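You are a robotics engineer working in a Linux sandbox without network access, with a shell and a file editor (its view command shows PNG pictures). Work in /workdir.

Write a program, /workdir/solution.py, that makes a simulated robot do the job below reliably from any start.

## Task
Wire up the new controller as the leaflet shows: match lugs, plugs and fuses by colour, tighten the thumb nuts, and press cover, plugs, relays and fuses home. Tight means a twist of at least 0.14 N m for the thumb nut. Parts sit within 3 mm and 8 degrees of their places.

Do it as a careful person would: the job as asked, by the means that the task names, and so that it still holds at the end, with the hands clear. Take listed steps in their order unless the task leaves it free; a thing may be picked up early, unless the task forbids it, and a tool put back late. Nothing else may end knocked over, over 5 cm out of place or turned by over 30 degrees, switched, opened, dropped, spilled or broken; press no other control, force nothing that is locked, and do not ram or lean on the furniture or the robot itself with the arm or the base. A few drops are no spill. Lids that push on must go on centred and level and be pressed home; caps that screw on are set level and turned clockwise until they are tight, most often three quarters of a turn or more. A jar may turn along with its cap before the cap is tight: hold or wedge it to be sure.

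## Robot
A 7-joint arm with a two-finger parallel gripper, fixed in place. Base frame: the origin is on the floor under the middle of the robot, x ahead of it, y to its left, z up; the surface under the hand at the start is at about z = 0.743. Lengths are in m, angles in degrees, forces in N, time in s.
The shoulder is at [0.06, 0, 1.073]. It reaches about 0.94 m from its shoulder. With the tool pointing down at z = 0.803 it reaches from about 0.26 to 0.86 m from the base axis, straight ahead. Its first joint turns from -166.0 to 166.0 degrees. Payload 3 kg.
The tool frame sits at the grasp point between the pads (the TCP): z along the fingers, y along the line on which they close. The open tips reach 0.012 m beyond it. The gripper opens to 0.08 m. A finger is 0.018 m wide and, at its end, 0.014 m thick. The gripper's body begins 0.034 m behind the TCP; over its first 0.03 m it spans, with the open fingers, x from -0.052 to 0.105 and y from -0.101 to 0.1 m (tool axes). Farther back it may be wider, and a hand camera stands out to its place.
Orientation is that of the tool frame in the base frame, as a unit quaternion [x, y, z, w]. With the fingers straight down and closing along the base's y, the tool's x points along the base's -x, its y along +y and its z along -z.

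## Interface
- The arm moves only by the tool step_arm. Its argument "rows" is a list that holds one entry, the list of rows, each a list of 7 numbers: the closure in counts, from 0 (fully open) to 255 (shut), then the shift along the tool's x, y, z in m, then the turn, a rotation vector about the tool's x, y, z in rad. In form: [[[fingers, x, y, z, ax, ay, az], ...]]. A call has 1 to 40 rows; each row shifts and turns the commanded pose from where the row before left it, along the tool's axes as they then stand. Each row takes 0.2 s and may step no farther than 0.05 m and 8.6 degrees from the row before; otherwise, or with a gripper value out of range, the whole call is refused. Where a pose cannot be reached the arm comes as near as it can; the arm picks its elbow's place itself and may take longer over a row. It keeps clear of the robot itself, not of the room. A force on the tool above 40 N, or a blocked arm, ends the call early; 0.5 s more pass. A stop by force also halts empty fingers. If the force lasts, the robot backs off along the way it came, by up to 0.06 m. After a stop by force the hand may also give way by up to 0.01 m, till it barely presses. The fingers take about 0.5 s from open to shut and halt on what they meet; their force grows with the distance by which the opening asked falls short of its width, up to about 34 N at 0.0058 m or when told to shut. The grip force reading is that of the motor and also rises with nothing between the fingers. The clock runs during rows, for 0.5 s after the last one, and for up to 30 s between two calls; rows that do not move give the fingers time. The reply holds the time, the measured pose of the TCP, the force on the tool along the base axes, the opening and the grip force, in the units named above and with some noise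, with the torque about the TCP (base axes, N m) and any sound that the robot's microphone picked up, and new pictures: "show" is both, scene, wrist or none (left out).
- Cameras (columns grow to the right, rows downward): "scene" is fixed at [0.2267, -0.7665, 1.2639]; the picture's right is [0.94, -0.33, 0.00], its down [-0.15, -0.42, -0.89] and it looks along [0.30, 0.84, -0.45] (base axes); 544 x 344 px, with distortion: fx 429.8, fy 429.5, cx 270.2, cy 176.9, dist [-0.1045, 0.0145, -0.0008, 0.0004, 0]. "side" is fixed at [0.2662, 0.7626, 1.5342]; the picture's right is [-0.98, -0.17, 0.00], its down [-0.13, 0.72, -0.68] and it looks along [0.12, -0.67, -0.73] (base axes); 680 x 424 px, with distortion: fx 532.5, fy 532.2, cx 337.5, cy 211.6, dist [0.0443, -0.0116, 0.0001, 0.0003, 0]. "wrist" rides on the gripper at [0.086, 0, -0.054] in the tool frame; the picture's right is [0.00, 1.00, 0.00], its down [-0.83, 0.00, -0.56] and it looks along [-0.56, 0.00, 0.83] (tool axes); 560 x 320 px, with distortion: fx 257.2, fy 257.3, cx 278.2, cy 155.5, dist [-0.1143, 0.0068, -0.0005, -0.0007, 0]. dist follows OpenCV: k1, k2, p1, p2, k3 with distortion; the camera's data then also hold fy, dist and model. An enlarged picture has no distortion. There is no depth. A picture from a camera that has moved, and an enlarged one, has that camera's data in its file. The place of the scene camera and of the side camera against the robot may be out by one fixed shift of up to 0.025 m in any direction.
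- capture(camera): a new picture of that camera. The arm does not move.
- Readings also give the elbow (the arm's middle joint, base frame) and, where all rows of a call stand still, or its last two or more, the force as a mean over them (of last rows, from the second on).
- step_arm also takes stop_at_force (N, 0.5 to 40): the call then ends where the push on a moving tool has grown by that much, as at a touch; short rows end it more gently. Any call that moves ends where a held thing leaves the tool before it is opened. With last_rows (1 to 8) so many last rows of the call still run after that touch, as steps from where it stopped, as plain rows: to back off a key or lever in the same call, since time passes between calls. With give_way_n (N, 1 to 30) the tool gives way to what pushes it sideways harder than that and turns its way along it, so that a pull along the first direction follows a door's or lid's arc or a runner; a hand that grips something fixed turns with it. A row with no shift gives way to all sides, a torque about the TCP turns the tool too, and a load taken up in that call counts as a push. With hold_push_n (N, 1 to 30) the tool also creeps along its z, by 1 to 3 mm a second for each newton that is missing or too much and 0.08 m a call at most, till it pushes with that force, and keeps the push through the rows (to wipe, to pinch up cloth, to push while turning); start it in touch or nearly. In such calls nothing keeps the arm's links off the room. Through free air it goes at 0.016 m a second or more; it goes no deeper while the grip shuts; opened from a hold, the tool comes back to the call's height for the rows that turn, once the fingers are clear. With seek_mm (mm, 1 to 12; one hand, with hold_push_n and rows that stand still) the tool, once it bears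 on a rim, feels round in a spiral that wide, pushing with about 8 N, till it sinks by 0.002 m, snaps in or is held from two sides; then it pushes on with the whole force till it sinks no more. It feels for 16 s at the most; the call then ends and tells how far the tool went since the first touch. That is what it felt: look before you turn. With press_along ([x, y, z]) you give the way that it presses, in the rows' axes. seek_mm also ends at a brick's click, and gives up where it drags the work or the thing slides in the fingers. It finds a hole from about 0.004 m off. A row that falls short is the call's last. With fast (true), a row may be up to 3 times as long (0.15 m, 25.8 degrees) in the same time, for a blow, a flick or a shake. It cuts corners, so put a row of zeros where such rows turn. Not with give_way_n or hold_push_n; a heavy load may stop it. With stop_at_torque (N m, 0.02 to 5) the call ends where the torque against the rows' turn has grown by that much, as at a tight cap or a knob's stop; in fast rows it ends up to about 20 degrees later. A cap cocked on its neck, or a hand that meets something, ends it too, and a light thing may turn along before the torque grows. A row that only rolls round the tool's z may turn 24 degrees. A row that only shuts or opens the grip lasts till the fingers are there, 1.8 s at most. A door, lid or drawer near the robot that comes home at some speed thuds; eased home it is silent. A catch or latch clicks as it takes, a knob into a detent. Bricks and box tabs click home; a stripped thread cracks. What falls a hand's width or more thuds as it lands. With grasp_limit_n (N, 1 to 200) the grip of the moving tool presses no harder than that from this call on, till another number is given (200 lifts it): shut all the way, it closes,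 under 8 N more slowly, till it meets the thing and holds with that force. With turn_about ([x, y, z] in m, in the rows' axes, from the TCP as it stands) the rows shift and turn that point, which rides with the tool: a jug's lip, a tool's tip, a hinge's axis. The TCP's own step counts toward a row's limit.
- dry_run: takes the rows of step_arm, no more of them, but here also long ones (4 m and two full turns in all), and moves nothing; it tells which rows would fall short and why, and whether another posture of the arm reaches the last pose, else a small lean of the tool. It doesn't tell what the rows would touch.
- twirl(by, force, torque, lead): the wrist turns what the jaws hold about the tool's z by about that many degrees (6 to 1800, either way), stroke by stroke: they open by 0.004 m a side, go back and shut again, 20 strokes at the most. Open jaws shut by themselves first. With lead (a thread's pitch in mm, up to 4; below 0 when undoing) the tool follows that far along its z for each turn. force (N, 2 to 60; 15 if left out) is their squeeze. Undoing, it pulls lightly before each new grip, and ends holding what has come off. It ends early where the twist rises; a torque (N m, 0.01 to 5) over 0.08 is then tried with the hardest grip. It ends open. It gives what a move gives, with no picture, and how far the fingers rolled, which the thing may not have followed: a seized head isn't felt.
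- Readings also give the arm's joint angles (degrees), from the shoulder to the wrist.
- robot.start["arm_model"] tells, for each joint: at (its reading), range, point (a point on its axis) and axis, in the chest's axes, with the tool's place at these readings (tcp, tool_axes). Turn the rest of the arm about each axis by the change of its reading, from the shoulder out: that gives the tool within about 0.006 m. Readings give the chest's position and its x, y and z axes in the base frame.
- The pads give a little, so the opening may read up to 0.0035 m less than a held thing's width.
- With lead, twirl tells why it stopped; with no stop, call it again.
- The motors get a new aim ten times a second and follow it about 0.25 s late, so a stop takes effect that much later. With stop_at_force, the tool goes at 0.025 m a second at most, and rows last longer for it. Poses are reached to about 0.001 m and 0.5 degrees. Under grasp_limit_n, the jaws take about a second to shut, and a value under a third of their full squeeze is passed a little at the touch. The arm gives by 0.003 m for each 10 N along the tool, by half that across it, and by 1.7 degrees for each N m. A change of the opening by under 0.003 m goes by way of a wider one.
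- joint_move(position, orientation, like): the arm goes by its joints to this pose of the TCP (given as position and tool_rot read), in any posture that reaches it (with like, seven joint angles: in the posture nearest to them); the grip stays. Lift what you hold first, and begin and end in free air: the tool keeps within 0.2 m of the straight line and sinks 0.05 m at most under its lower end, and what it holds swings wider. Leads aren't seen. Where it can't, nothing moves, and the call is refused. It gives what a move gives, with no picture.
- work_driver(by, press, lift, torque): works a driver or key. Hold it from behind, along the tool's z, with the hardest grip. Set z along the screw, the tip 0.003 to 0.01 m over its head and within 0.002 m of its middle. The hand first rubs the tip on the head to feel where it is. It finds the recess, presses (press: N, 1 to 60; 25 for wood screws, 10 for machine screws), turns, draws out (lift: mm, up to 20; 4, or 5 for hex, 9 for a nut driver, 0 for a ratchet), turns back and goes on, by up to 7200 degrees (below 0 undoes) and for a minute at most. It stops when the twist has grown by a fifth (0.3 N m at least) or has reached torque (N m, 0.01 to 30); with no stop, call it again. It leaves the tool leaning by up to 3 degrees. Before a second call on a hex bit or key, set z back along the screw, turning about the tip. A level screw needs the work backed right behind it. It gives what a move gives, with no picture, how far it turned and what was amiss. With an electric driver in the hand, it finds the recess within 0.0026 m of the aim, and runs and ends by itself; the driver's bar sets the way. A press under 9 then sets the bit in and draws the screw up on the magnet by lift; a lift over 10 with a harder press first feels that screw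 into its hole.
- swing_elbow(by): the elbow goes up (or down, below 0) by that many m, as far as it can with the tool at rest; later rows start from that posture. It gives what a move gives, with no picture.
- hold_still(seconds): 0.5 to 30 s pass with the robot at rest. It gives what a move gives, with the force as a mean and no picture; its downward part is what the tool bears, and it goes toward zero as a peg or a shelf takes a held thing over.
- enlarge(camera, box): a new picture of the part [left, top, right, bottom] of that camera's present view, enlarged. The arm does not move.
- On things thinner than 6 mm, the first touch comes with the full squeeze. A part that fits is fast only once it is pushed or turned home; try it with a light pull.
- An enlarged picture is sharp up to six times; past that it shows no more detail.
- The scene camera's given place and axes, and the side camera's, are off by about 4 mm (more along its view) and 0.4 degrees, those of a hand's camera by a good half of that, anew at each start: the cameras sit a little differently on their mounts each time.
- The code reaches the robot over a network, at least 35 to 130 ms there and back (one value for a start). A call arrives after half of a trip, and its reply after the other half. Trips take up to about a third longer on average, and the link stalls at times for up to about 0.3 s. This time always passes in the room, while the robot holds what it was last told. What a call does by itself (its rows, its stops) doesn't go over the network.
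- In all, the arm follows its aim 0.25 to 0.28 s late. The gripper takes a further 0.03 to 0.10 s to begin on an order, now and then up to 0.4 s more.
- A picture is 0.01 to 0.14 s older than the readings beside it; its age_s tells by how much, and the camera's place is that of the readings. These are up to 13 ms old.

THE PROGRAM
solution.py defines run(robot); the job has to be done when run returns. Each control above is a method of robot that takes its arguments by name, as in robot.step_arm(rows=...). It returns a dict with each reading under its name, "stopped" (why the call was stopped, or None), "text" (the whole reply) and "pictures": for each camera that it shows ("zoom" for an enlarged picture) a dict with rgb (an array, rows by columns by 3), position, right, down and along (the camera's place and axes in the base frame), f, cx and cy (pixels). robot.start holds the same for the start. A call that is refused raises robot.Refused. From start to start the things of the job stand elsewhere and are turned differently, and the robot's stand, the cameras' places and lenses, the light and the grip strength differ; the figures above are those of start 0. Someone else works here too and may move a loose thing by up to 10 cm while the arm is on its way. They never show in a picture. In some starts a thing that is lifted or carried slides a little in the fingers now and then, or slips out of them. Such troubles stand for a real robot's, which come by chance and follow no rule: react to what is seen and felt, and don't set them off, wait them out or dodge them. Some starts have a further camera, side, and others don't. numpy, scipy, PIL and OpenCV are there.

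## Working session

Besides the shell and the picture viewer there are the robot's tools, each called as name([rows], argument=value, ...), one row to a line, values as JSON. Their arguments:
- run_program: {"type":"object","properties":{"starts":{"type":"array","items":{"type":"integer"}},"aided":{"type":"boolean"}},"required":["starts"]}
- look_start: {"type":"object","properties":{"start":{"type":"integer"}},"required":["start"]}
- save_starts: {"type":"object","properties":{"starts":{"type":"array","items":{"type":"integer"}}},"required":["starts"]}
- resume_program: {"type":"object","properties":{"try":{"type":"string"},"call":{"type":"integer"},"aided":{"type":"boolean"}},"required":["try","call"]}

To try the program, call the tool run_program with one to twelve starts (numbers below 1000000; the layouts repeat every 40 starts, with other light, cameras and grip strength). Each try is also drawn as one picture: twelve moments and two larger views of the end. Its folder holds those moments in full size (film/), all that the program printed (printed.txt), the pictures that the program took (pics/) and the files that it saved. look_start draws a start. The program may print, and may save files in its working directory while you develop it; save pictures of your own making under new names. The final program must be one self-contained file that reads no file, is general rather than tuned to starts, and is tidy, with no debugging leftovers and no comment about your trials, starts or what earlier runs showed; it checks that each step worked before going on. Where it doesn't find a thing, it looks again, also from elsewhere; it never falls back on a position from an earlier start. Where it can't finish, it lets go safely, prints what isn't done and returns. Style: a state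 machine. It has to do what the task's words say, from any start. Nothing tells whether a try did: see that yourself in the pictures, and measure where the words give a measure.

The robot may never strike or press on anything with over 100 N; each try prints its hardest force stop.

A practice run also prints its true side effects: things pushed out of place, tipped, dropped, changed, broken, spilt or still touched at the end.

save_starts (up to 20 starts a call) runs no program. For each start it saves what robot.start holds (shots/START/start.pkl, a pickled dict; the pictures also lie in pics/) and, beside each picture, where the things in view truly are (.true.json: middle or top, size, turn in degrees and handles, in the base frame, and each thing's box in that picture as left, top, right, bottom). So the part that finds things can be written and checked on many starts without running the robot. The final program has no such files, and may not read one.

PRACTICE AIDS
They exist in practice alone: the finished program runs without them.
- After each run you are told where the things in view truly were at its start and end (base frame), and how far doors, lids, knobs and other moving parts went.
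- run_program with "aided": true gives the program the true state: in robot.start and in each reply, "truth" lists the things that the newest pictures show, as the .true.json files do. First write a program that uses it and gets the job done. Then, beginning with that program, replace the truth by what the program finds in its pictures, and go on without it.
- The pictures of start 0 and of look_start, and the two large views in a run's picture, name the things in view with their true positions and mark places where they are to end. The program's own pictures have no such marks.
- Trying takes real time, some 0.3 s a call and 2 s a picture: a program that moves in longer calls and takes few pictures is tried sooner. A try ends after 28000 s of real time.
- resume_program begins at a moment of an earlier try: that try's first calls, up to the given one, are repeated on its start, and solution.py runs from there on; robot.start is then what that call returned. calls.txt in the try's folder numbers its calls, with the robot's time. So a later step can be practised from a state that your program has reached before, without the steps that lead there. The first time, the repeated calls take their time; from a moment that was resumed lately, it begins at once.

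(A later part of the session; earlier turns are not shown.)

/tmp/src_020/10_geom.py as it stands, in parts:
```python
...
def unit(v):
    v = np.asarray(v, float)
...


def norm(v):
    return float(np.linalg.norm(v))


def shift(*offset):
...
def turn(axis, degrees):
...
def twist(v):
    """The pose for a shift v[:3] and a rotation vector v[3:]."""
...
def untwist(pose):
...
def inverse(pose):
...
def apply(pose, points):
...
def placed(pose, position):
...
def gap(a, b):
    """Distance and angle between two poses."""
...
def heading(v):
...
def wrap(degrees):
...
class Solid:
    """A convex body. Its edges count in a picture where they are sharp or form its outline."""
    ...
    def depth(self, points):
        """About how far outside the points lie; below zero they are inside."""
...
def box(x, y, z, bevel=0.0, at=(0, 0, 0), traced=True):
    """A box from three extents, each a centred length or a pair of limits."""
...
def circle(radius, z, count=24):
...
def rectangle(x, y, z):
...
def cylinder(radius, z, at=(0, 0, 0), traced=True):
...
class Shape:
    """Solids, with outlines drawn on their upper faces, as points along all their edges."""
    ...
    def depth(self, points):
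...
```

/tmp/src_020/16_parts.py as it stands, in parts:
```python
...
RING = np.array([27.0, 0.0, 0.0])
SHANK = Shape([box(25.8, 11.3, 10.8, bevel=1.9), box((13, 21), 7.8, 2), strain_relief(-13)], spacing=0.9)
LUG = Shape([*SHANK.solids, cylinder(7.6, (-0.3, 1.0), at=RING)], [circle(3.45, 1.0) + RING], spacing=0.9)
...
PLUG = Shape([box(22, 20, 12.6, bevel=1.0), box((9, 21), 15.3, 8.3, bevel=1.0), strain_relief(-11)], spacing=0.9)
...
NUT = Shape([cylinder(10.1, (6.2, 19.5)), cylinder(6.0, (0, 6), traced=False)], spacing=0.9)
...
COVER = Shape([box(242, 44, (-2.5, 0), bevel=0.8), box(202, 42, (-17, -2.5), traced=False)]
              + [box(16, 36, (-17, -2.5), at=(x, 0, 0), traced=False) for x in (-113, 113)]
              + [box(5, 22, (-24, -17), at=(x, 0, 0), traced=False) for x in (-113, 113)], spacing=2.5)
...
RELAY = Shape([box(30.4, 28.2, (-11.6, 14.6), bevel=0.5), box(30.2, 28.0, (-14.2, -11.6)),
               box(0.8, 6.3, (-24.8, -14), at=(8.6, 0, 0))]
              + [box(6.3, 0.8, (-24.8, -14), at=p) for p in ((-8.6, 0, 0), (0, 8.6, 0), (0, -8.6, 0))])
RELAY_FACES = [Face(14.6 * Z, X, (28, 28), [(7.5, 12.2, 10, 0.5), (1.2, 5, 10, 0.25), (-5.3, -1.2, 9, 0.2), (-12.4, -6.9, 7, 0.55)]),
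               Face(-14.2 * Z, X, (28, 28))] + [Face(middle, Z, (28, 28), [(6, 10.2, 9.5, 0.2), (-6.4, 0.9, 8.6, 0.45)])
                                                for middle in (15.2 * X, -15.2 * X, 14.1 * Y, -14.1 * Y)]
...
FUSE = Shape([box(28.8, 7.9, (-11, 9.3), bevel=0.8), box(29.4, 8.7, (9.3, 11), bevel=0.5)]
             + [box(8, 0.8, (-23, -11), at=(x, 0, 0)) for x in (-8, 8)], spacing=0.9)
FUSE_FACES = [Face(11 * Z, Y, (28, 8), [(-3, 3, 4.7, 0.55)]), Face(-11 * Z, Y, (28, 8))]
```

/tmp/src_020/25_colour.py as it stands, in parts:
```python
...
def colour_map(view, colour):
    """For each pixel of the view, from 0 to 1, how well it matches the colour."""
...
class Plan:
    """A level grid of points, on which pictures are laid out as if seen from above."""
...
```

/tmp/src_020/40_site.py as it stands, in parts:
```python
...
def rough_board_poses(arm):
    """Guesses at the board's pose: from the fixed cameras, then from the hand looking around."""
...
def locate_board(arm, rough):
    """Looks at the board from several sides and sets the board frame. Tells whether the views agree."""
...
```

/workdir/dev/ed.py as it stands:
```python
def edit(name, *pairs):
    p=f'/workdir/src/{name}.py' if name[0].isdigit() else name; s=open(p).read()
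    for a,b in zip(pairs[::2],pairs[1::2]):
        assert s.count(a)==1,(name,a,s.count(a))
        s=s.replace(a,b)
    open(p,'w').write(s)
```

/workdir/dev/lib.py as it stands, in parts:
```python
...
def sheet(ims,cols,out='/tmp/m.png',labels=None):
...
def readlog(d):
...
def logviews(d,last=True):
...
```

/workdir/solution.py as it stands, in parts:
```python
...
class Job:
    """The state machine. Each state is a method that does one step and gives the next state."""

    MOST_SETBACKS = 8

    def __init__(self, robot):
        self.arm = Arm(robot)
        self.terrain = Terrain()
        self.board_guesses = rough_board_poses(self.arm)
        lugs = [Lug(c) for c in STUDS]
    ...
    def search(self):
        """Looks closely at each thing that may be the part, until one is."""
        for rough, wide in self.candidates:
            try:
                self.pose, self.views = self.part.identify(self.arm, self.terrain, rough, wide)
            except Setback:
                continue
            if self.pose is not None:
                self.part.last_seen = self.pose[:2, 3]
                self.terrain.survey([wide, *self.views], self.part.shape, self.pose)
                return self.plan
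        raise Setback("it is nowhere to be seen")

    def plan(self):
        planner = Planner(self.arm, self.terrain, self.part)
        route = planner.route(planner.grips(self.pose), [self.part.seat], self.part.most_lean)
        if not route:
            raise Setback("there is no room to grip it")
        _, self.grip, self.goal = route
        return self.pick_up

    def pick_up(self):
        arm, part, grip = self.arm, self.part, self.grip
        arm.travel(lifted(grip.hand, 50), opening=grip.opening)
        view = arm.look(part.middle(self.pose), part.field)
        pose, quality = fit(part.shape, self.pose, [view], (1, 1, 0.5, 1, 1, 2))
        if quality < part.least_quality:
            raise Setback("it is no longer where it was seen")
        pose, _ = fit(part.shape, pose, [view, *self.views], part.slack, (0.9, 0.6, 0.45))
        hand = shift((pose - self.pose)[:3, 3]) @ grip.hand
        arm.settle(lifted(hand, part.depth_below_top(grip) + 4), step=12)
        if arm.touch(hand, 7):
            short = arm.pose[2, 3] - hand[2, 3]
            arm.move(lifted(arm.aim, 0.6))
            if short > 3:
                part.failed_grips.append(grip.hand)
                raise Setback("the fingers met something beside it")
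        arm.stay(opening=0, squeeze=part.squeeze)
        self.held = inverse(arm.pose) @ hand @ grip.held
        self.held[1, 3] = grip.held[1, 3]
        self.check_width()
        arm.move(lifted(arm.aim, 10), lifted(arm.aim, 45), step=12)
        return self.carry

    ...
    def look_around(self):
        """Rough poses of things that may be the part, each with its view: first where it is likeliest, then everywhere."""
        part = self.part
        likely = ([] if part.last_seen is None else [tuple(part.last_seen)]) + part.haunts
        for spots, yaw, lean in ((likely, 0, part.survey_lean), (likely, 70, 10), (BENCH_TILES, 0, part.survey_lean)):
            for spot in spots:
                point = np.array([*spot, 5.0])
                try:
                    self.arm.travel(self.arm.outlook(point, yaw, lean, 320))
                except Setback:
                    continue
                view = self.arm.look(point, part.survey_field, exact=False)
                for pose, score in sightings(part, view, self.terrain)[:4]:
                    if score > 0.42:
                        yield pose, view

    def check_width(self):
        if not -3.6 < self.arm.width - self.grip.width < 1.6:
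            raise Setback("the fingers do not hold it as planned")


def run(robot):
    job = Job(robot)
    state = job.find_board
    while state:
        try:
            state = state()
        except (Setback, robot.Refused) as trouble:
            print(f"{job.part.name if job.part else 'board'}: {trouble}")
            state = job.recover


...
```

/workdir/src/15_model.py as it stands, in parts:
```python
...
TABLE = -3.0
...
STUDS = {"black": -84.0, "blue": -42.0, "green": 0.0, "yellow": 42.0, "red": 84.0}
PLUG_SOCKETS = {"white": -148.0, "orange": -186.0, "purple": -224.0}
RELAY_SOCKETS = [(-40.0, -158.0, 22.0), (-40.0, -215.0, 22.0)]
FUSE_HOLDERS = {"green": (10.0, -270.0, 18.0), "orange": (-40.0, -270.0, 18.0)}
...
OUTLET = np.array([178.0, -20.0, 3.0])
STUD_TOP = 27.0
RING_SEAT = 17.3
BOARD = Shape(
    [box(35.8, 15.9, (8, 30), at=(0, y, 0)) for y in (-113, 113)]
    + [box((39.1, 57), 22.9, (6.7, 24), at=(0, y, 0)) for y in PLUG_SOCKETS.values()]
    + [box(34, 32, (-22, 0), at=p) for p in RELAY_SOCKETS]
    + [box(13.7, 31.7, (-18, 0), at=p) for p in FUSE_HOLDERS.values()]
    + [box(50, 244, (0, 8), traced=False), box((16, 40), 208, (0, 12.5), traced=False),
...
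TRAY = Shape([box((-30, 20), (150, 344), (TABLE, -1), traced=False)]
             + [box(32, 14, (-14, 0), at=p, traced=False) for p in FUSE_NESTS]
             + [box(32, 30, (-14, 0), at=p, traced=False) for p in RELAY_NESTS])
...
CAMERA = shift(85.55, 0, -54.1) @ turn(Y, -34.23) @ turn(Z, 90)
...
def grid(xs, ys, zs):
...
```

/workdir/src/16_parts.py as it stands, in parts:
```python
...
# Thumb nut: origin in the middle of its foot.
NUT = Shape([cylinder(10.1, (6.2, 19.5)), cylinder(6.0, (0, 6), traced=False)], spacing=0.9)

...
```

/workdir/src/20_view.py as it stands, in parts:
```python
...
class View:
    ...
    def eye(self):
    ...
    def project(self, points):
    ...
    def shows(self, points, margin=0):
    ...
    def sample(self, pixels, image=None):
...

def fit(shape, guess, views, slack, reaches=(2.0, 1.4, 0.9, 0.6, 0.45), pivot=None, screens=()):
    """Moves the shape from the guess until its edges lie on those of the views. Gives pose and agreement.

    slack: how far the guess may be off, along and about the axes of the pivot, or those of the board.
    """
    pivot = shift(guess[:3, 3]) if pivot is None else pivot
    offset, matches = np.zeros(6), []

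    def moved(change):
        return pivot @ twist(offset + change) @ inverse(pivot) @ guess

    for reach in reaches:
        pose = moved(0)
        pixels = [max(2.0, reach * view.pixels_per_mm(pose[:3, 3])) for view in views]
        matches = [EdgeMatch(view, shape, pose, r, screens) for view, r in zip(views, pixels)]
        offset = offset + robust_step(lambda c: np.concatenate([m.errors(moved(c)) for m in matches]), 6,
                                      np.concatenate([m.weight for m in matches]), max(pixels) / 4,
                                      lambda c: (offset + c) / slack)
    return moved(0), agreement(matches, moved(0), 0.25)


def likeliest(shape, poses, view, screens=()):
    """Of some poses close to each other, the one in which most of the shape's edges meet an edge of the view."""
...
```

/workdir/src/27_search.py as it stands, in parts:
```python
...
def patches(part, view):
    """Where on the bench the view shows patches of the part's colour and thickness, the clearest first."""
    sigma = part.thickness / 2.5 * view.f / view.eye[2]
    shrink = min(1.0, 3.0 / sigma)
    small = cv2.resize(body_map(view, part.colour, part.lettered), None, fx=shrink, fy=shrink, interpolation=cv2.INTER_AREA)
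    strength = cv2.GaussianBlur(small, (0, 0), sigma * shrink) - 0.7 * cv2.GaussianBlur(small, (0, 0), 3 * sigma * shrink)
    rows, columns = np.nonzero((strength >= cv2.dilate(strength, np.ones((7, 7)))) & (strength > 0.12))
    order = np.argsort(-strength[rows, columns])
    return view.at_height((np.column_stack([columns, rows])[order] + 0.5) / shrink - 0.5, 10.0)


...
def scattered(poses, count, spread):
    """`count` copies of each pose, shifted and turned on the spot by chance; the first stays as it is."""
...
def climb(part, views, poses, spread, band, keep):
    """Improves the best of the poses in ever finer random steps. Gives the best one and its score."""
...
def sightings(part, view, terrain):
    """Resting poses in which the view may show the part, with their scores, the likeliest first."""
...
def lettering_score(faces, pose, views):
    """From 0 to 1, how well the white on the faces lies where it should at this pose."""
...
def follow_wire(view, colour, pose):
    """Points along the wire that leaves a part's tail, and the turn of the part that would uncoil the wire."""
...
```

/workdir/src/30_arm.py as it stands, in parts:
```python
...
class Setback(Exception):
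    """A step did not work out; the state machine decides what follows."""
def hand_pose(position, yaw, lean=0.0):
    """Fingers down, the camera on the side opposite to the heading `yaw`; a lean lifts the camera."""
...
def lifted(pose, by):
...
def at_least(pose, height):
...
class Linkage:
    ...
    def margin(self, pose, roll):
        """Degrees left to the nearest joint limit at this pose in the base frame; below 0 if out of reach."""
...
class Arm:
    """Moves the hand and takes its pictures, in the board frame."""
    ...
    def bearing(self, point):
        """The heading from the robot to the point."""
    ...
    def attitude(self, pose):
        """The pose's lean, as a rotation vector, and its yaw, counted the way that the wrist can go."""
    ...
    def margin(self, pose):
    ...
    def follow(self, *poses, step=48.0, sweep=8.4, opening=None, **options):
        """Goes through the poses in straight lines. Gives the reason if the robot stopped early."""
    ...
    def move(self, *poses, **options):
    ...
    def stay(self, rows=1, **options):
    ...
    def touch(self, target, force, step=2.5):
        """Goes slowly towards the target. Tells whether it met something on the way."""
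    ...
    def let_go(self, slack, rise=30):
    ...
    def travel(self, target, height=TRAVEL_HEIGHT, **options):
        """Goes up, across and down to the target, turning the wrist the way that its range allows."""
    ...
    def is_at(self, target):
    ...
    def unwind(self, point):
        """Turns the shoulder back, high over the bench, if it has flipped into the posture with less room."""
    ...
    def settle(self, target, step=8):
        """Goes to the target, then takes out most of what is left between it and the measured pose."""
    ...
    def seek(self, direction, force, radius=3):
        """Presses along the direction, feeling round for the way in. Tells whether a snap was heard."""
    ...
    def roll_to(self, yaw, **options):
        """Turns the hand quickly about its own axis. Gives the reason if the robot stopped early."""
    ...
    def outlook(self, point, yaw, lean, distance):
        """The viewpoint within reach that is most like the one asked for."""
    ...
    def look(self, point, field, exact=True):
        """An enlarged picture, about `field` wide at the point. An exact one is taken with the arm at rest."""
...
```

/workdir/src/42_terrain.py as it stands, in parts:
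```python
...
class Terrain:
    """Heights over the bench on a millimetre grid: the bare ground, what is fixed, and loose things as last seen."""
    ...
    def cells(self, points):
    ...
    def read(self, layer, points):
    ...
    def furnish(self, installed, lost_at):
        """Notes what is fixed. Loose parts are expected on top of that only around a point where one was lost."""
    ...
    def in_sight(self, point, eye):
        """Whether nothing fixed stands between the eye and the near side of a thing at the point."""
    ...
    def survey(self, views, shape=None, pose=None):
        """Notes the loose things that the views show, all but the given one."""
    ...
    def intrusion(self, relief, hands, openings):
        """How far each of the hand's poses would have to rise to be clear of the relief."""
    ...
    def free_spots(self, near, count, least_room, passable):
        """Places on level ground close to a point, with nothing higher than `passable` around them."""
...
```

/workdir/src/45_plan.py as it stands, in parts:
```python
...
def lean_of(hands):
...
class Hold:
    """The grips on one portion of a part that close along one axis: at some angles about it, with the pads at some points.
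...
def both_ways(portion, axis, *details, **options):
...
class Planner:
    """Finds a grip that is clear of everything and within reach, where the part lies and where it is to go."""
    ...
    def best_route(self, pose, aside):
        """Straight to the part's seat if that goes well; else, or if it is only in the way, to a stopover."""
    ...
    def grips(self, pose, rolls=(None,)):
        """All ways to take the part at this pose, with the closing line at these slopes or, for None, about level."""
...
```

```bash
cd /workdir && cat > src/50_kinds.py <<'EOF'
# --------------------------------------------------------------------------- the parts and how each goes in

def best_fit(fits):
    return max(fits, key=lambda found: found[1])


def upright(pose):
    """The pose of a part that looks the same from below, with its upper side up."""
    return pose if pose[2, 2] >= 0 else pose @ turn(X, 180)


class Part:
    """A loose part, what is known of it, and its seat."""

    faces = []
    tumbles = False
    symmetries = [np.eye(4)]
    lookalikes = [np.eye(4)]
    tumbled_lookalikes = []
    stances = []
    most_roll = 0.0
    most_lean = 12.0
    slack = (3, 3, 0.7, 4, 4, 8)
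    field = 100.0
    survey_lean = -3.0
    carrying_height = 75.0
    way_in = (0, 0, 14)

    LEAST_QUALITY = 0.5

    def __init__(self, name, colour, seat, relies_on=()):
        self.name, self.colour, self.seat, self.relies_on = name, colour, seat, relies_on
        self.done = self.was_put_in = False
        self.last_seen = self.lost_at = self.coil = None
        self.failed_grips = []
        self.setbacks = self.times_moved = 0

    def middle(self, pose):
        return apply(pose, (self.shape.corners.min(axis=0) + self.shape.corners.max(axis=0)) / 2)

    # ---- finding it

    def likely_spots(self):
        return ([] if self.last_seen is None else [self.last_seen[:2]]) + self.haunts

    def identify(self, arm, terrain, rough, wide):
        """The part's pose from closer looks at a sighting, or None if it is something else, and the views taken."""
        if not self.tumbles:
            if not arm.is_at(wide.hand):
                arm.travel(wide.hand)
            view = arm.look(rough[:3, 3], 1.3 * self.field)
            pose, quality = best_fit(fit(self.shape, rough @ twin, [view], self.slack, FAR_REACHES) for twin in self.lookalikes)
            if quality < 0.3 or (quality > 0.68 and not self.setbacks) or not self.tumbled_lookalikes:
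                return pose if quality > self.LEAST_QUALITY else None, [view]
        views = []
        for view in self.views_from_around(arm, terrain, apply(rough, self.blob.corners.mean(axis=0))):
            views.append(view)
            pose, quality = self.any_pose_in(views, rough) if len(views) > 1 else (None, 0.4)
            if quality < 0.38:
                break
        return pose if len(views) > 1 and quality > self.LEAST_QUALITY else None, views

    def views_from_around(self, arm, terrain, point):
        for roll in (-60, 50, 160):
            with contextlib.suppress(Setback):
                hands = [arm.outlook(point, arm.bearing(point) + roll, lean, 155) for lean in (-5, 8, 20)]
                arm.travel(next((hand for hand in hands if terrain.in_sight(point, (hand @ CAMERA)[:3, 3])), hands[-1]))
                yield arm.look(point, 150)

    def any_pose_in(self, views, rough):
        """The pose and its quality from views from several sides, however the part may lie."""
        centre = shift(self.blob.corners.mean(axis=0))
        poses = scattered([rough @ centre], 3000, (3, 3, 5, 120, 120, 120)) @ inverse(centre)
        outline, score = climb(self, views, poses, (2.5, 2.5, 2.5, 10, 10, 10), 4.0, 6)
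        if score < 0.3:
            return outline, 0.0

        def merit(pose):
            sunk = TABLE - apply(pose, self.shape.corners)[:, 2].min()
            return 1.5 * lettering_score(self.faces, pose, views) - (sunk > 2.5)

        twins = sorted((outline @ twin for twin in self.tumbled_lookalikes), key=merit)[-12:]
        return max((fit(self.shape, twin, views, (2, 2, 2, 5, 5, 5)) for twin in twins), key=lambda f: f[1] + merit(f[0]))

    def lies_under(self, other, pose, wide):
        return False

    # ---- moving it

    def stopovers(self, planner, pose, aside):
        """Goals on the free bench, the cheaper the more easily the part can go on to its seat from there."""
        goals = []
        for spot in planner.terrain.free_spots((120, 190), 2, 38, 3):
            for stance, yaw in itertools.product(self.stances, range(0, 360, 30)):
                place = shift(spot) @ turn(Z, yaw) @ stance
                onward = planner.to_seat(planner.grips(place))
                goals.append(Goal(planner.DETOUR + (0.4 * onward[0].cost if onward else 20), place, None, False))
        return goals

    def depth_below_top(self, grip):
        """How far below the part's highest point the fingertips get."""
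        return max(0.0, apply(grip.hand @ grip.held, self.shape.corners)[:, 2].max() - grip.hand[2, 3] + 15)

    def pose_in_hand(self, arm, held):
        """Where the part now sits between the fingers; it may have slid."""
        pads, expected = arm.pose @ shift(0, 0, 6), arm.pose @ held
        view = arm.look(self.middle(expected), self.field)
        ways = grid(range(-8, 9), range(-8, 9), range(-18, 19, 3))
        slid = likeliest(self.shape, [pads @ twist([x, 0, z, 0, pitch, 0]) @ inverse(pads) @ expected for x, z, pitch in ways], view)
        (pose, quality), (other, other_quality) = (fit(self.shape, guess, [view], (1, 0.3, 1, 1.5, 3, 1), pivot=pads)
                                                   for guess in (expected, slid))
        return inverse(arm.pose) @ (other if other_quality > max(quality + 0.08, self.LEAST_QUALITY) else pose)

    # ---- putting it in

    def entry(self, pose):
        """The pose just before the part goes in."""
        return shift(self.way_in) @ pose

    def still_to_go(self, pose):
        return float((pose - self.seat)[:3, 3] @ unit(self.way_in))

    def is_engaged(self, pose):
        """Whether the part is some way into its seat."""
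        aside = norm(np.cross((pose - self.seat)[:3, 3], unit(self.way_in)))
        return aside < 2.5 and self.still_to_go(pose) < norm(self.way_in) - 1

    def install(self, arm, held):
        """Presses the part into its seat until it snaps."""
        arm.settle(self.entry(self.seat) @ inverse(held))
        snapped = any(arm.seek(-unit(self.way_in), force) for force in (25, 30))
        if not snapped and self.still_to_go(arm.pose @ held) > 2.5:
            raise Setback("it does not go in")
        arm.let_go(6)

    def look_at_seat(self, arm, yaw=0):
        """The part's pose if it is seen at its seat, else None, and the view."""
        point = self.middle(self.seat)
        arm.travel(arm.outlook(point, yaw, -10, 150))
        view = arm.look(point, self.field)
        poses = [shift(short * unit(self.way_in)) @ self.seat for short in np.arange(-2, 12, 0.5)]
        pose, quality = fit(self.shape, likeliest(self.shape, poses, view), [view],
                            (*(0.3 + np.abs(unit(self.way_in))), 1, 1, 1), (1.0, 0.7, 0.5, 0.45))
        return pose if quality > 0.45 else None, view

    def is_home(self, pose):
        return self.still_to_go(pose) < 2.2 and gap(pose, self.seat)[1] < 5


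class Wired(Part):
    """A part on one of the controller's wires."""

    def likely_spots(self):
        return ([] if self.last_seen is None else [(0.6 * self.last_seen + 0.4 * OUTLET)[:2]]) + self.haunts

    def identify(self, arm, terrain, rough, wide):
        pose, views = super().identify(arm, terrain, rough, wide)
        return None if pose is None or pose[0, 3] < -12 else upright(pose), views

    def stopovers(self, planner, pose, aside):
        """Goals a little way towards the seat or, for a part that is in the way, at its place in the fan of wires."""
        here = pose[:3, 3]
        onward = (100, self.seat[1, 3], here[2]) - here
        near = OUTLET + apply(turn(Z, self.fan_angle), 190 * X) if aside else here + unit(onward) * min(norm(onward), 70)
        to_seat = wrap(180 - heading(pose[:3, 0])) if self.coil is None else self.coil
        wanted = to_seat + aside * wrap(self.fan_angle - 180)
        goals = []
        for spot in planner.terrain.free_spots(near, 4, 26, 6):
            if norm(spot - OUTLET) < max(205, norm(here - OUTLET)):
                for stance, most in itertools.product(self.stances, (0, 45, 90, 150, 220)):
                    turned = np.clip(wanted, -most, most)
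                    goals.append(Goal(planner.DETOUR + 0.03 * norm(spot - near) + 0.02 * abs(wanted - turned),
                                      shift(spot) @ turn(Z, heading(pose[:3, 0]) + turned) @ stance, turned, False))
        return goals


class Lug(Wired):
    shape, blob, thickness = LUG, Shape([box(26, 10, 10)], spacing=3), 11.0
    rests = [shift(0, 0, 5.5)]
    stances = rests + [shift(0, 0, 7.5) @ turn(X, roll) for roll in (-80, 80)]
    lookalikes = [np.eye(4), turn(Z, 180)]
    tumbled_lookalikes = [turn(Z, yaw) @ turn(X, roll) for yaw in (0, 180) for roll in range(0, 180, 30)]
    haunts = [(150, 150), (260, 130)]
    holds = [Hold((24, 11.2, 8), -Y, (-10, 0, 10), [(-8.8, 0, 5.2)]),
             Hold((24, 11.2, 8), Y, (-10, 0, 10), [(-8.8, 0, 5.2)], cost=1.5),
             *both_ways((24, 11.2, 8), Y, range(-40, 41, 20), [(x, 0, 4) for x in (-12, 0, 12)], final=False),
             *both_ways((24, 8, 10.8), Z, (0, 180), [(0, 0, 0)], cost=3, final=False),
             *both_ways(((21, 33), 15.2, 3.5), Y, [0], [(27, 0, 4.5)], cost=2, final=False)]
    field = 125.0
    carrying_height = 46.0
    way_in = (-0.5, 0, 12)

    def __init__(self, colour):
        self.stud = shift(0, STUDS[colour], RING_SEAT + 0.9)
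        self.fan_angle = 95 - 0.4 * STUDS[colour]
        self.wire = np.empty((0, 3))
        super().__init__(f"{colour} lug", colour, self.on_stud())

    def on_stud(self, yaw=0.0, rise=0.0, roll=0.0):
        return lifted(self.stud, rise) @ turn(Z, 180 + yaw) @ turn(X, roll) @ shift(-RING)

    def identify(self, arm, terrain, rough, wide):
        pose, views = super().identify(arm, terrain, rough, wide)
        if pose is not None:
            self.wire, coil = follow_wire(wide, self.colour, pose)
            self.coil = coil if abs(coil) < 400 and self.times_moved < 3 else None
        return pose, views

    def lies_under(self, other, pose, wide):
        """Whether another lug, or its wire, lies across this one."""
        if not isinstance(other, Lug) or other.stud[1, 3] < self.stud[1, 3]:
            return False
        line = np.vstack([apply(pose, np.linspace(RING, -13 * X, 10)), self.wire])
        line = np.linspace(line[:-1], line[1:], 4, endpoint=False)
        covered = wide.sample(wide.project(line), colour_map(wide, other.colour)) > 0.6
        return (covered & (np.linalg.norm(line - OUTLET, axis=2) > 80) & (line[..., 0] > 50)).sum() >= 3

    def is_engaged(self, pose):
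        return False

    def install(self, arm, held):
        """Lowers the ring over the stud."""
        self.coil, self.wire = None, np.empty((0, 3))
        arm.settle(self.entry(self.seat) @ inverse(held))
        for _ in range(2):
            arm.seek(-Z, 5)
            if apply(arm.pose @ held, RING)[2] < RING_SEAT + 5:
                return arm.let_go(8)
        raise Setback("the ring does not go over the stud")

    def view_of_stud(self, arm, yaw):
        point = apply(self.stud, (20, 0, 4))
        arm.travel(arm.outlook(point, yaw, 12, 160), height=70)
        return arm.look(point, 145)

    def look_at_seat(self, arm, yaw=0):
        view = self.view_of_stud(arm, yaw)
        return self.pose_near_stud(view), view

    def pose_near_stud(self, view):
        """The lug's pose if the view shows it loosely on its stud or beside that."""
        guesses = [likeliest(LUG, [self.on_stud(*way) for way in grid(range(-50, 51), range(0, 11, 2), [roll])], view)
                   for roll in range(-45, 46, 15)]
        found = best_fit(fit(LUG, guess, [view], (1, 1, 1.5, 8, 8, 3), pivot=self.stud) for guess in guesses)
        if found[1] < 0.6:
            shifts = np.array([shift(step) for step in grid(range(-20, 31), range(-22, 23), [0])])
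            guesses = [likeliest(LUG, shifts @ self.on_stud(yaw, 2), view) for yaw in range(-40, 41, 5)]
            found = best_fit([found, *(fit(LUG, guess, [view], (2, 2, 1, 8, 8, 4)) for guess in guesses)])
        return found[0] if found[1] > 0.45 else None

    def is_home(self, pose):
        ring = apply(pose, RING)
        return norm((ring - self.stud[:3, 3])[:2]) < 2.8 and ring[2] < STUD_TOP + 1

    def turned(self, arm):
        """By how much the lug is turned under its nut, or None if it is not seen there."""
        screens = [(NUT, lifted(self.stud, 1))]
        for yaw in (0, 70):
            view = self.view_of_stud(arm, yaw)
            guess = likeliest(SHANK, [self.on_stud(angle) for angle in range(-45, 46)], view, screens)
            pose, quality = fit(SHANK, guess, [view], (0.7, 0.7, 0.3, 1, 1, 2), (1.4, 1.0, 0.7, 0.5, 0.45), self.stud, screens)
            if quality > 0.45 and self.is_home(pose):
                return heading(-pose[:3, 0])
        return None

    def straighten(self, arm, turned):
        """Takes the end of the sleeve loosely between the fingers and pushes it sideways into line."""
        side, y = np.sign(turned), self.stud[1, 3]
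        hand = hand_pose((42, y + 37 * np.tan(np.radians(turned)), 28), 0)
        arm.travel(lifted(hand, 14), height=70, opening=19)
        arm.touch(hand, 6)
        for _ in range(4):
            beyond = side * (arm.pose[1, 3] - y) + arm.width / 2 - 6.5
            if beyond < 0.8 or arm.touch(shift(0, -side * (beyond + 0.5), 0) @ arm.aim, 22):
                break
        arm.move(shift(0, 2 * side, 0) @ arm.pose, shift(0, 2 * side, 30) @ arm.pose, step=10)


class Plug(Wired):
    shape, thickness = PLUG, 20.0
    blob = Shape([Solid(np.vstack([box(22, 20, 12).corners, box((9, 21), 15, 8).corners]))], spacing=4)
    rests = stances = [shift(0, 0, 6.4)]
    lookalikes = tumbled_lookalikes = [np.eye(4), shift(10, 0, 0) @ turn(Z, 180)]
    haunts = [(160, -200)]
    holds = [Hold((20, 20, 11), -Y, (-15, 0, 15), [(-1, 0, 4.5)]),
             Hold((20, 20, 11), Y, (-15, 0, 15), [(-1, 0, 4.5)], cost=1.5),
             *both_ways((20, 20, 11), Y, range(-40, 41, 20), [(x, 0, 4) for x in (-10, 0, 10)], final=False)]
    most_lean = 17.0
    way_in = (13, 0, 0)

    def __init__(self, colour):
        super().__init__(f"{colour} plug", colour, shift(68.7, PLUG_SOCKETS[colour], 15.4) @ turn(Z, 180))
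        self.fan_angle = -183 - 0.5 * PLUG_SOCKETS[colour]
        self.survey_lean = 26.0 if colour == "white" else 10.0


class Nut(Part):
    shape, blob, thickness = NUT, Shape([Solid(np.vstack([circle(10.5, z, 12) for z in (6, 19.7)]))], spacing=5), 21.0
    rests = stances = [np.eye(4)]
    symmetries = [turn(Z, angle) for angle in range(0, 360, 15)]
    tumbled_lookalikes = [np.eye(4), shift(0, 0, 25.7) @ turn(X, 180)]
    haunts = [(-30, 200), (-30, -50)]
    holds = [Hold((14, 20.6, (6, 19.7)), Y, [0], [(0, 0, 21.2)]),
             Hold((14, 20.6, (6, 19.7)), Y, range(0, 360, 15), [(0, 0, 13)], final=False)]
    slack = (3, 3, 1, 0.5, 0.5, 0.01)
    field = 80.0
    way_in = (0, 0, 10)

    SNUG, TIGHT = 0.1, 0.22
    CLEAR, LIGHT_HOLD = 27.5, 18.5

    def __init__(self, lug, relies_on):
        super().__init__(f"thumb nut on the {lug.colour} stud", "black", lifted(lug.stud, 0.9), relies_on)
        self.lug = lug
        self.is_tight = False

    def hand(self, yaw):
        """Where the hand turns the nut, with the fingertips above the towers."""
        return hand_pose((*self.seat[:2, 3], 45.2 if abs(self.seat[1, 3]) > 80 else 43.8), yaw)

    def install(self, arm, held):
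        """Screws the nut down, and straightens the lug under it."""
        self.is_tight = False
        if not self.is_engaged(arm.pose @ held):
            hand = self.seat @ inverse(held)
            arm.settle(self.entry(hand))
            arm.touch(lifted(hand, 3), 6)
            arm.roll_to(arm.bearing(self.seat[:3, 3]) - 100, hold_push_n=4)
        self.run_down(arm)
        for _ in range(4):
            self.tighten(arm)
            turned = self.lug.turned(arm)
            if turned is None:
                raise Setback("the lug is not seen lying flat under it")
            if abs(turned) < 4.5:
                self.is_tight = True
                return
            self.lug.straighten(arm, turned)
            arm.travel(lifted(self.hand(0), 12), height=58, opening=self.CLEAR)
        raise Setback("the lug under it stays askew")

    def run_down(self, arm):
        """Spins the nut in long, light strokes until it is snug."""
        ahead = arm.bearing(self.seat[:3, 3])
        arm.stay(opening=self.CLEAR)
        arm.settle(self.hand(arm.attitude(arm.pose)[1]))
        for _ in range(12):
            if arm.roll_to(ahead + 185):
                arm.settle(self.hand(arm.attitude(arm.pose)[1]))
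            arm.stay(opening=self.LIGHT_HOLD)
            if arm.width < self.LIGHT_HOLD + 0.6:
                raise Setback("the fingers do not find it on the stud")
            snug = arm.roll_to(ahead - 100, stop_at_torque=self.SNUG)
            arm.stay(opening=self.CLEAR)
            if snug:
                return

    def tighten(self, arm):
        """Turns slowly with the hardest grip, until the twist is reached twice running."""
        for _ in range(6):
            arm.roll_to(arm.bearing(self.seat[:3, 3]) + 60)
            arm.settle(self.hand(arm.attitude(arm.pose)[1]))
            arm.stay(opening=0)
            tight = all("torque" in str(arm.follow(arm.aim @ turn(Z, by), sweep=3, stop_at_torque=self.TIGHT))
                        for by in (120, 15))
            arm.stay(opening=self.CLEAR)
            if tight:
                return arm.move(lifted(arm.aim, 20), step=10)
        raise Setback("it does not get tight")

    def is_home(self, pose):
        return self.is_tight and super().is_home(pose)


class Cover(Part):
    shape, blob, thickness = COVER, Shape([box(242, 44, (-3, 0))], spacing=8), 44.0
    rests = [shift(0, 0, 24)]
    symmetries = [np.eye(4), turn(Z, 180)]
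    haunts = [(210, 360)]
    holds = [Hold(((x - 15, x + 15), 44, (-17, 0)), Y, (-20, -10, 0, 10, 20), [(x, 0, -3)], cost=abs(x) / 10) for x in (-25, 0, 25)]
    most_lean = 22.0
    slack = (4, 4, 1, 1, 1, 3)
    field = 330.0
    carrying_height = 95.0
    way_in = (0, 0, 12)

    def __init__(self):
        super().__init__("cover", "yellow", shift(0, 0, 45.6) @ turn(Z, 90))


class Relay(Part):
    shape, faces, blob, thickness = RELAY, RELAY_FACES, Shape([box(29, 29, 28.5)], spacing=6), 29.0
    tumbles = True
    rests = [shift(0, 0, z) for z in (14.5, 25, 30)]
    stances = [shift(0, 0, 24.8)] + [shift(0, 0, z) @ turn(axis, angle) for axis, z in ((X, 14.1), (Y, 15.2)) for angle in (-90, 90)]
    tumbled_lookalikes = [turn(v, 1) for v in Rotation.create_group("O").as_rotvec(degrees=True)]
    haunts = [(0, 290)]
    holds = [hold for axis in (X, Y) for hold in both_ways((30.4, 28.2, 28), axis, range(0, 360, 5), [(0, 0, 2)])]
    most_roll, most_lean = 8.0, 53.0

    def __init__(self, number):
        super().__init__(f"relay {number + 1}", "black", shift(RELAY_SOCKETS[number]) @ shift(0, 0, 14.8))


class Fuse(Part):
    shape, faces, blob, thickness = FUSE, FUSE_FACES, Shape([box(29, 8, 22)], spacing=4), 13.0
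    tumbles = True
    rests = [shift(0, 0, 27), shift(0, 0, 4.5) @ turn(X, 90), shift(0, 0, 14) @ turn(X, 45), shift(0, 0, 14) @ turn(Y, 90)]
    stances = [shift(0, 0, 4.2) @ turn(X, 90)]
    symmetries = [np.eye(4), turn(Z, 180)]
    tumbled_lookalikes = [np.eye(4), turn(X, 180)]
    haunts = [(0, 190)]
    holds = [*both_ways((29, 8, 22), X, range(0, 360, 5), [(0, 0, 1), (0, 0, 6)]),
             *both_ways((29, 8.4, 22), Y, range(0, 360, 10), [(0, 0, 5)]),
             *both_ways((24, 2.5, (-23, 11)), Z, range(0, 360, 15), [(0, 0, -6)], cost=2, final=False)]
    most_roll, most_lean = 8.0, 53.0

    def __init__(self, colour):
        super().__init__(f"{colour} fuse", colour, shift(FUSE_HOLDERS[colour]) @ shift(0, 0, 11.5) @ turn(Z, 90))
EOF
cat > src/60_job.py <<'EOF'
# --------------------------------------------------------------------------- the job

BENCH_TILES = [(x, y) for x in (-30, 130, 280) for y in (-260, -30, 200, 430)]


class Job:
    """The state machine. Each state is a method that does one step and gives the next state."""

    MOST_SETBACKS = 10
    MOST_MOVES = 5

    def __init__(self, robot):
        self.arm = Arm(robot)
        self.terrain = Terrain()
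        self.board_guesses = rough_board_poses(self.arm)
        lugs = [Lug(colour) for colour in STUDS]
        nuts = [Nut(lug, lugs[::-1] if lug is lugs[0] else [lug]) for lug in lugs]
        self.pressed_in = ([Cover()] + [Plug(colour) for colour in PLUG_SOCKETS]
                           + [Relay(n) for n in range(len(RELAY_SOCKETS))] + [Fuse(colour) for colour in FUSE_HOLDERS])
        self.parts = lugs + nuts + self.pressed_in
        self.part = self.pose = self.wide = self.grip = self.goal = self.held = self.failed_state = None
        self.candidates, self.views, self.awkward_spots = iter(()), [], []
        self.aside, self.tries_in_hand = False, 0

    # ---- states

    def find_board(self):
        for rough, share in self.board_guesses:
            if share > 0.6 and locate_board(self.arm, rough):
                return self.next_part
        print("The board is nowhere to be seen.")
        return self.finish

    def next_part(self):
        """Takes the first part in the leaflet's order that is not in its seat."""
        part = next((part for part in self.parts if not part.done), None)
        if part is None:
            return self.final_check
        if part.setbacks > self.MOST_SETBACKS:
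            return self.finish
        self.turn_to(part)
        return self.check if part.was_put_in else self.review

    def review(self):
        """Makes sure that the parts which this one covers are still in place."""
        part = self.part
        if not self.all_home(part.relies_on):
            return self.next_part
        self.turn_to(part)
        return self.search

    def search(self):
        """Looks closely at each thing that may be the part, until one is."""
        for rough, self.wide in self.candidates:
            self.pose, self.views = self.part.identify(self.arm, self.terrain, rough, self.wide)
            if self.pose is not None:
                self.part.last_seen = self.pose[:3, 3]
                self.terrain.survey([self.wide, *self.views], self.part.shape, self.pose)
                on_top = [other for other in self.movable_parts() if self.part.lies_under(other, self.pose, self.wide)]
                return self.set_aside(on_top[-1]) if on_top else self.plan
        raise Setback("it is nowhere to be seen")

    def plan(self):
        part = self.part
        route = Planner(self.arm, self.terrain, part).best_route(self.pose, self.aside)
        if route and (route.goal.is_seat or part.times_moved < self.MOST_MOVES + part.setbacks):
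            _, self.grip, self.goal = route
            return self.approach
        self.awkward_spots.append(self.pose[:3, 3])
        neighbour = None if self.aside else self.neighbour()
        if neighbour is None:
            raise Setback("there is no room to grip it")
        return self.set_aside(neighbour)

    def approach(self):
        """Brings the open fingers over the part and looks at it once more."""
        arm, part = self.arm, self.part
        if not isinstance(part, Nut):
            arm.unwind(self.pose[:3, 3])
        arm.travel(lifted(self.grip.hand, 50), opening=self.grip.opening)
        view = arm.look(part.middle(self.pose), part.field)
        pose, quality = fit(part.shape, self.pose, [view], (1.5, 1.5, 1, 2, 2, 3), FAR_REACHES)
        if quality < 0.45:
            raise Setback("it is no longer where it was seen")
        self.views.append(view)
        pose, _ = fit(part.shape, pose, self.views, part.slack, (1.4, 0.9, 0.6, 0.45))
        (distance, angle), moved, self.pose = gap(pose, self.pose), (pose - self.pose)[:3, 3], pose
        if (distance > 3 or angle > 6) and len(self.views) < 5:
            return self.plan
        self.grip = self.grip._replace(hand=shift(moved) @ self.grip.hand)
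        return self.pick_up

    def pick_up(self):
        arm, part, grip = self.arm, self.part, self.grip
        part.failed_grips.append(grip.hand)
        if not any(self.reach_down(grip.hand @ shift(0, nudge, 0)) for nudge in (0, 1.6, -1.6)):
            self.awkward_spots.append(self.pose[:3, 3])
            raise Setback("the fingers meet something beside it")
        arm.stay(opening=0)
        self.held, self.tries_in_hand = inverse(arm.pose) @ grip.hand @ grip.held, 0
        self.held[1, 3] = grip.held[1, 3]
        self.check_width()
        if self.goal.is_seat and part.is_engaged(self.pose):
            return self.put_in
        arm.move(lifted(arm.aim, 10), lifted(arm.aim, 30), step=12)
        return self.carry

    def carry(self):
        arm, part, goal = self.arm, self.part, self.goal
        self.check_width()
        over = lifted(part.entry(goal.pose), 8 + part.way_in[0]) if goal.is_seat else lifted(goal.pose, 22)
        arm.travel(over @ inverse(self.held), height=max(part.carrying_height, 75 * self.aside), step=20)
        self.check_width()
        self.held = part.pose_in_hand(arm, self.held)
        return self.put_in if goal.is_seat else self.set_down

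    def put_in(self):
        self.part.was_put_in = True
        self.part.last_seen = self.part.lost_at = self.part.seat[:3, 3]
        self.part.install(self.arm, self.held)
        self.held = None
        return self.check

    def set_down(self):
        hand = placed(self.arm.aim, self.arm.pose[:3, 3] + (self.goal.pose - self.arm.pose @ self.held)[:3, 3])
        level = self.goal.pose @ inverse(self.held)
        hand = level if self.terrain.intrusion(self.terrain.fixed, level[None], self.arm.width) < 3 else hand
        self.arm.settle(lifted(hand, 14))
        self.arm.touch(lifted(hand, -1), 4)
        self.held, self.part.last_seen = None, self.goal.pose[:3, 3]
        self.part.times_moved += 1
        self.arm.let_go(8)
        return self.next_part

    def check(self):
        """Looks whether the part sits in its seat. If it is only near that, it is taken again from there."""
        part = self.part
        part.was_put_in = False
        if self.looks_home():
            part.done = True
            return self.next_part
        if self.pose is None:
            raise Setback("it is not seen at its seat")
        print(f"{part.name}: it is not home yet")
        part.setbacks += 1
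        part.last_seen, part.was_put_in = self.pose[:3, 3], part.is_engaged(self.pose)
        self.terrain.survey(self.views, part.shape, self.pose)
        return self.plan if part.setbacks <= self.MOST_SETBACKS else self.finish

    def recover(self):
        """After a setback: tries the seat once more, then puts the part back, then lets go of it where it is."""
        arm, part = self.arm, self.part
        if part is None:
            return self.find_board
        part.setbacks += 1
        if self.failed_state == self.recover:
            return self.next_part
        if self.held is not None:
            self.tries_in_hand += 1
            if self.holds_part() and self.failed_state == self.put_in:
                if self.tries_in_hand > 1:
                    self.goal, part.was_put_in = Goal(0.0, self.grip.hand @ self.grip.held, None, False), part.is_engaged(self.pose)
                arm.move(shift(part.way_in) @ arm.pose, step=5)
                return self.carry
            part.last_seen = part.lost_at = arm.pose[:3, 3]
            part.was_put_in = part.was_put_in or norm((arm.pose - part.seat)[:2, 3]) < 30
            self.held = None
        self.let_go_safely()
        return self.next_part

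    def final_check(self):
        return self.finish if self.all_home(self.pressed_in[::-1]) else self.next_part

    def finish(self):
        with contextlib.suppress(Setback, self.arm.robot.Refused):
            if self.part:
                self.let_go_safely()
                self.arm.travel(hand_pose((80, 0, 220), 0))
        left = [part.name for part in self.parts if not part.done]
        print("Not done: " + ", ".join(left) + "." if left else "The controller is wired up.")
        return None

    # ---- helpers

    def turn_to(self, part, aside=False):
        """Makes this the part that the states work on. `aside`: it is only to be moved out of the way."""
        self.part, self.aside, self.candidates = part, aside, self.look_around(part)
        installed = [other for other in self.parts if other.done and other is not part]
        self.terrain.furnish(installed, part.lost_at)
        self.arm.scenery = [(BOARD, np.eye(4)), (TRAY, np.eye(4))] + [(p.shape, p.seat) for p in installed if not isinstance(p, Lug)]

    def set_aside(self, other):
        print(f"{self.part.name}: the {other.name} is in the way")
        other.times_in_the_way += 1
        self.turn_to(other, aside=True)
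        return self.search

    def movable_parts(self):
        return [other for other in self.parts
                if other is not self.part and other.stances and not other.done and other.times_in_the_way < 2]

    def neighbour(self):
        """Another loose part that lies close enough to this one to hinder the fingers, or None."""
        for other in self.movable_parts():
            for pose, score in sightings(other, self.wide, self.terrain):
                apart = self.part.shape.depth(apply(inverse(self.pose), [other.middle(pose)]))[0]
                if score > 0.5 and 3 < apart < 35:
                    other.last_seen = pose[:3, 3]
                    return other
        return None

    def look_around(self, part):
        """Rough poses of things that may be the part, each with its view: first where it is likeliest, then everywhere."""
        def appeal(sighting):
            spot, score = sighting[0][:3, 3], sighting[1]
            if self.aside and part.last_seen is not None:
                return score - norm(spot - part.last_seen) / 200
            return score - 0.2 * sum(norm((spot - awkward)[:2]) < 12 for awkward in self.awkward_spots[-2:])

        likely = part.likely_spots()
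        for spots, yaw, lean in ((likely, 0, part.survey_lean), (likely, 70, 10), (BENCH_TILES, 0, part.survey_lean)):
            for spot in spots:
                point = np.array([*spot, 5.0])
                try:
                    self.arm.travel(self.arm.outlook(point, yaw, lean, 320))
                except Setback:
                    continue
                view = self.arm.look(point, 420, exact=False)
                found = [sighting for sighting in sightings(part, view, self.terrain)[:4] if sighting[1] > 0.42]
                for pose, _ in sorted(found, key=appeal, reverse=True):
                    yield pose, view

    def looks_home(self):
        """Whether the part is seen in its seat, from one side or from another."""
        sights = []
        for yaw in (0, 70):
            pose, view = self.part.look_at_seat(self.arm, yaw)
            if pose is not None and self.part.is_home(pose):
                return True
            sights.append((pose, view))
        self.pose = next((pose for pose, _ in sights if pose is not None), None)
        self.wide, self.views = view, [view for _, view in sights]
        return False

    def all_home(self, parts):
        """Looks at installed parts again. One that has left its seat is to be done anew."""
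        for part in parts:
            self.turn_to(part)
            if not self.looks_home():
                part.done, part.was_put_in = False, True
                part.setbacks += 1
                return False
        return True

    def reach_down(self, hand):
        """Lowers the open fingers around the part. Tells whether they got there."""
        arm = self.arm
        clear = self.part.depth_below_top(self.grip) + 4
        if arm.pose[2, 3] < hand[2, 3] + clear:
            arm.move(at_least(arm.aim, hand[2, 3] + clear), step=8)
        arm.settle(lifted(hand, clear), step=12)
        if not arm.touch(hand, 7):
            return True
        short = arm.pose[2, 3] - hand[2, 3]
        arm.move(lifted(arm.aim, 0.6))
        return short < 3

    def holds_part(self):
        return self.arm.opening == 0 and -3.6 < self.arm.width - self.grip.width < 1.6

    def check_width(self):
        if not self.holds_part():
            raise Setback("the fingers do not hold it as planned")

    def let_go_safely(self):
        """Lowers whatever is between the fingers until it bears on something, opens them and draws back."""
        arm = self.arm
        if arm.opening == 0 and arm.width > 2:
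            room = -self.terrain.intrusion(self.terrain.ground, arm.pose[None], arm.width)[0]
            arm.touch(lifted(arm.pose, 1 - room), 4, step=5)
        arm.let_go(8 if arm.opening < 20 else 0)


def run(robot):
    job = Job(robot)
    state = job.find_board
    while state:
        try:
            state = state()
        except (Setback, robot.Refused) as trouble:
            print(f"{job.part.name if job.part else 'board'}: {trouble}")
            job.failed_state, state = state, job.recover
EOF
cd dev && python - <<'EOF'
from ed import edit
edit('50_kinds',"self.setbacks = self.times_moved = 0","self.setbacks = self.times_moved = self.times_in_the_way = 0")
edit('20_view',"def fit(shape, guess,","FAR_REACHES = (3.0, 2.0, 1.4, 0.9, 0.6)\n\n\ndef fit(shape, guess,")
edit('16_parts',"cylinder(6.0, (0, 6), traced=False)","cylinder(6.0, (0, 6.5))")
import re
p='/workdir/src/27_search.py'; s=open(p).read(); s=s.replace('part.lettered','bool(part.faces)'); open(p,'w').write(s)
EOF
cat > replan.py <<'EOF'
"""replan.py run start:call ... : redo survey + plan at the plan state at/before that call"""
from lib import *
def allparts():
    lugs=[Lug(c) for c in STUDS]
    return {p.name:p for p in lugs+[Nut(l,[l]) for l in lugs]+[Cover()]+[Plug(c) for c in PLUG_SOCKETS]+[Relay(0),Relay(1)]+[Fuse(c) for c in FUSE_HOLDERS]}
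class FakeRobot: pass
def fakearm(L,V):
    r=FakeRobot(); r.start=dict(L[0]['start']); r.start['pictures']['wrist']['rgb']=np.zeros(L[0]['shape'],np.uint8)
    a=Arm(r); a.mount=V[0].mount; return a
def scenery(done=()): return [(BOARD,np.eye(4)),(TRAY,np.eye(4))]+[(p.shape,p.seat) for p in done if not isinstance(p,Lug)]
def terrain_pic(T,c,half=90,size=300):
    i,j=T.cells(c); h=np.maximum(T.loose,T.fixed); h=np.pad(h,half)[j:j+2*half,i:i+2*half]
    return cv2.resize(cv2.applyColorMap(np.clip((h+3)*7,0,255).astype(np.uint8),cv2.COLORMAP_TURBO),(size,size),interpolation=0).transpose(1,0,2)[::-1,::-1].copy()
def top_pic(v,c,half=90,size=300,z=3):
    P=Plan((c[0],c[1],z),half,2*half/size)
    return (v.sample(v.project(P.points))*v.shows(P.points)[...,None])[:size,:size,::-1].astype(np.uint8).transpose(1,0,2)[::-1,::-1].copy()
def mark(im,c,g,half=90):
    s=im.shape[0]/(2*half)
    for side in (-1,1):
        q=apply(g.hand,rectangle(17.6,sorted((side*g.opening/2,side*(g.opening/2+13.5))),12.2))
        cv2.polylines(im,[np.int32((half-(q[:,1::-1]-c[1::-1]))*s)],True,(255,255,255),1)
def describe(arm,r):
    if not r: return None
    g=r.grip; h=r.goal.pose@inverse(g.held); f=lambda h:f"y{arm.attitude(h)[1]:.0f} l{lean_of(h)*(1 if h[2,0]>=0 else -1):.0f} m{arm.margin(h):.0f}"
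    return f"cost {r.cost:.1f} w{g.width:.0f}/{g.opening:.0f} {f(g.hand)} -> {'seat' if r.goal.is_seat else np.round(r.goal.pose[:3,3])} {f(h)}"
if __name__=='__main__':
  ims=[];lab=[]
  for a in sys.argv[2:]:
    s,n=map(int,a.split(':')); d=f'/workdir/runs/{int(sys.argv[1]):03d}_start{s}'; L=readlog(d); V=logviews(d)
    st=[e for e in L if e['kind']=='state' and e['state']=='plan' and e['n']<=n][-1]; P=allparts(); part=P[st['part']]; pose=st['partpose']
    W=[v for v in V if v.e['n']<=st['n']]; wide=[v for v in W if v.e['where'].startswith('look_around')][-1]; close=[W[-1]]
    if 'views' in st: wide=V[st['wide']]; close=[V[k] for k in st['views']]; part.coil=st['coil']
    T=Terrain(); T.furnish([P[k] for k in st['done']],None)
    T.survey([wide,*close],part.shape,pose); arm=fakearm(L,V); pl=Planner(arm,T,part); r=pl.best_route(pose,st.get('aside',False))
    print(a,part.name,np.round(untwist(pose)),len(pl.grips(pose)),describe(arm,r))
    c=pose[:3,3]; t=terrain_pic(T,c,70,200); p=top_pic(wide,c,70,200)
    if r: mark(t,c,r[1],70); mark(p,c,r[1],70)
    ims.append(np.hstack([p,t])); lab.append(a)
  sheet(ims,3,labels=lab)
EOF
time python replan.py 20 0:478 4:592 4:640 9:107 9:117 9:450 18:123 18:133 18:248 19:215 29:227 30:85 30:572 0:70 3:162
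```

```text
0:478 thumb nut on the red stud [-93.  42.  -3.   0.   0.  52.] 42 cost 2.6 w21/30 y172 l-0 m15 -> seat y0 l-0 m30
4:592 cover [ 172.  372.   22.   -0.   -1. -157.] 30 cost 2.0 w44/53 y203 l10 m25 -> seat y90 l10 m58
4:640 purple plug [ 251. -257.    6.    2.    1.  -82.] 30 cost 6.5 w20/29 y98 l13 m12 -> seat y-0 l15 m52
9:107 yellow lug [177. 182.   6.   2.   1.  86.] 10 cost 14.8 w11/20 y-94 l0 m14 -> [139. 117.   6.] y-4 l0 m58
9:117 red lug [ 189.  158.    5.   -1.   -3. -106.] 2 cost 16.7 w11/20 y74 l3 m58 -> [135. 113.   6.] y0 l-0 m56
9:450 thumb nut on the red stud [-93. 353.  -3.   0.  -0.  11.] 165 cost 2.6 w21/30 y101 l-0 m45 -> seat y0 l-0 m45
18:123 red lug [319. 173.   6.   3.   1.  67.] 0 cost 11.8 w11/20 y67 l-14 m49 -> seat y180 l0 m28
18:133 thumb nut on the black stud [ -74.  247.   -3.   -0.   -0. -133.] 151 cost 2.6 w21/30 y-73 l-0 m15 -> seat y0 l0 m35
18:248 thumb nut on the red stud [-74. 247.  -3.  -0.  -0.  57.] 151 cost 2.6 w21/30 y132 l0 m24 -> seat y0 l0 m28
19:215 red lug [ 97.  65.   6.   1.   3. 173.] 0 None
29:227 thumb nut on the black stud [-101.  113.   -3.    0.    0.  -86.] 160 cost 2.6 w21/30 y-71 l0 m24 -> seat y0 l0 m38
30:85 black lug [ 66.  69.   5.   1.  -0. -65.] 4 cost 16.0 w11/15 y115 l-0 m50 -> [92.  0.  6.] y0 l0 m53
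30:572 white plug [ 132. -213.    6.    0.   -1.  -90.] 30 cost 4.6 w20/24 y90 l1 m54 -> seat y0 l0 m57
0:70 blue lug [ 97. 190.   6.   2.   3.  93.] 32 cost 6.7 w11/21 y-87 l10 m35 -> seat y-0 l10 m38
3:162 red lug [95. 63.  5. -0. -5. 93.] 12 cost 8.5 w11/21 y-87 l3 m33 -> seat y-0 l-0 m54
real	0m26.492s
user	0m25.377s
sys	0m1.430s
```

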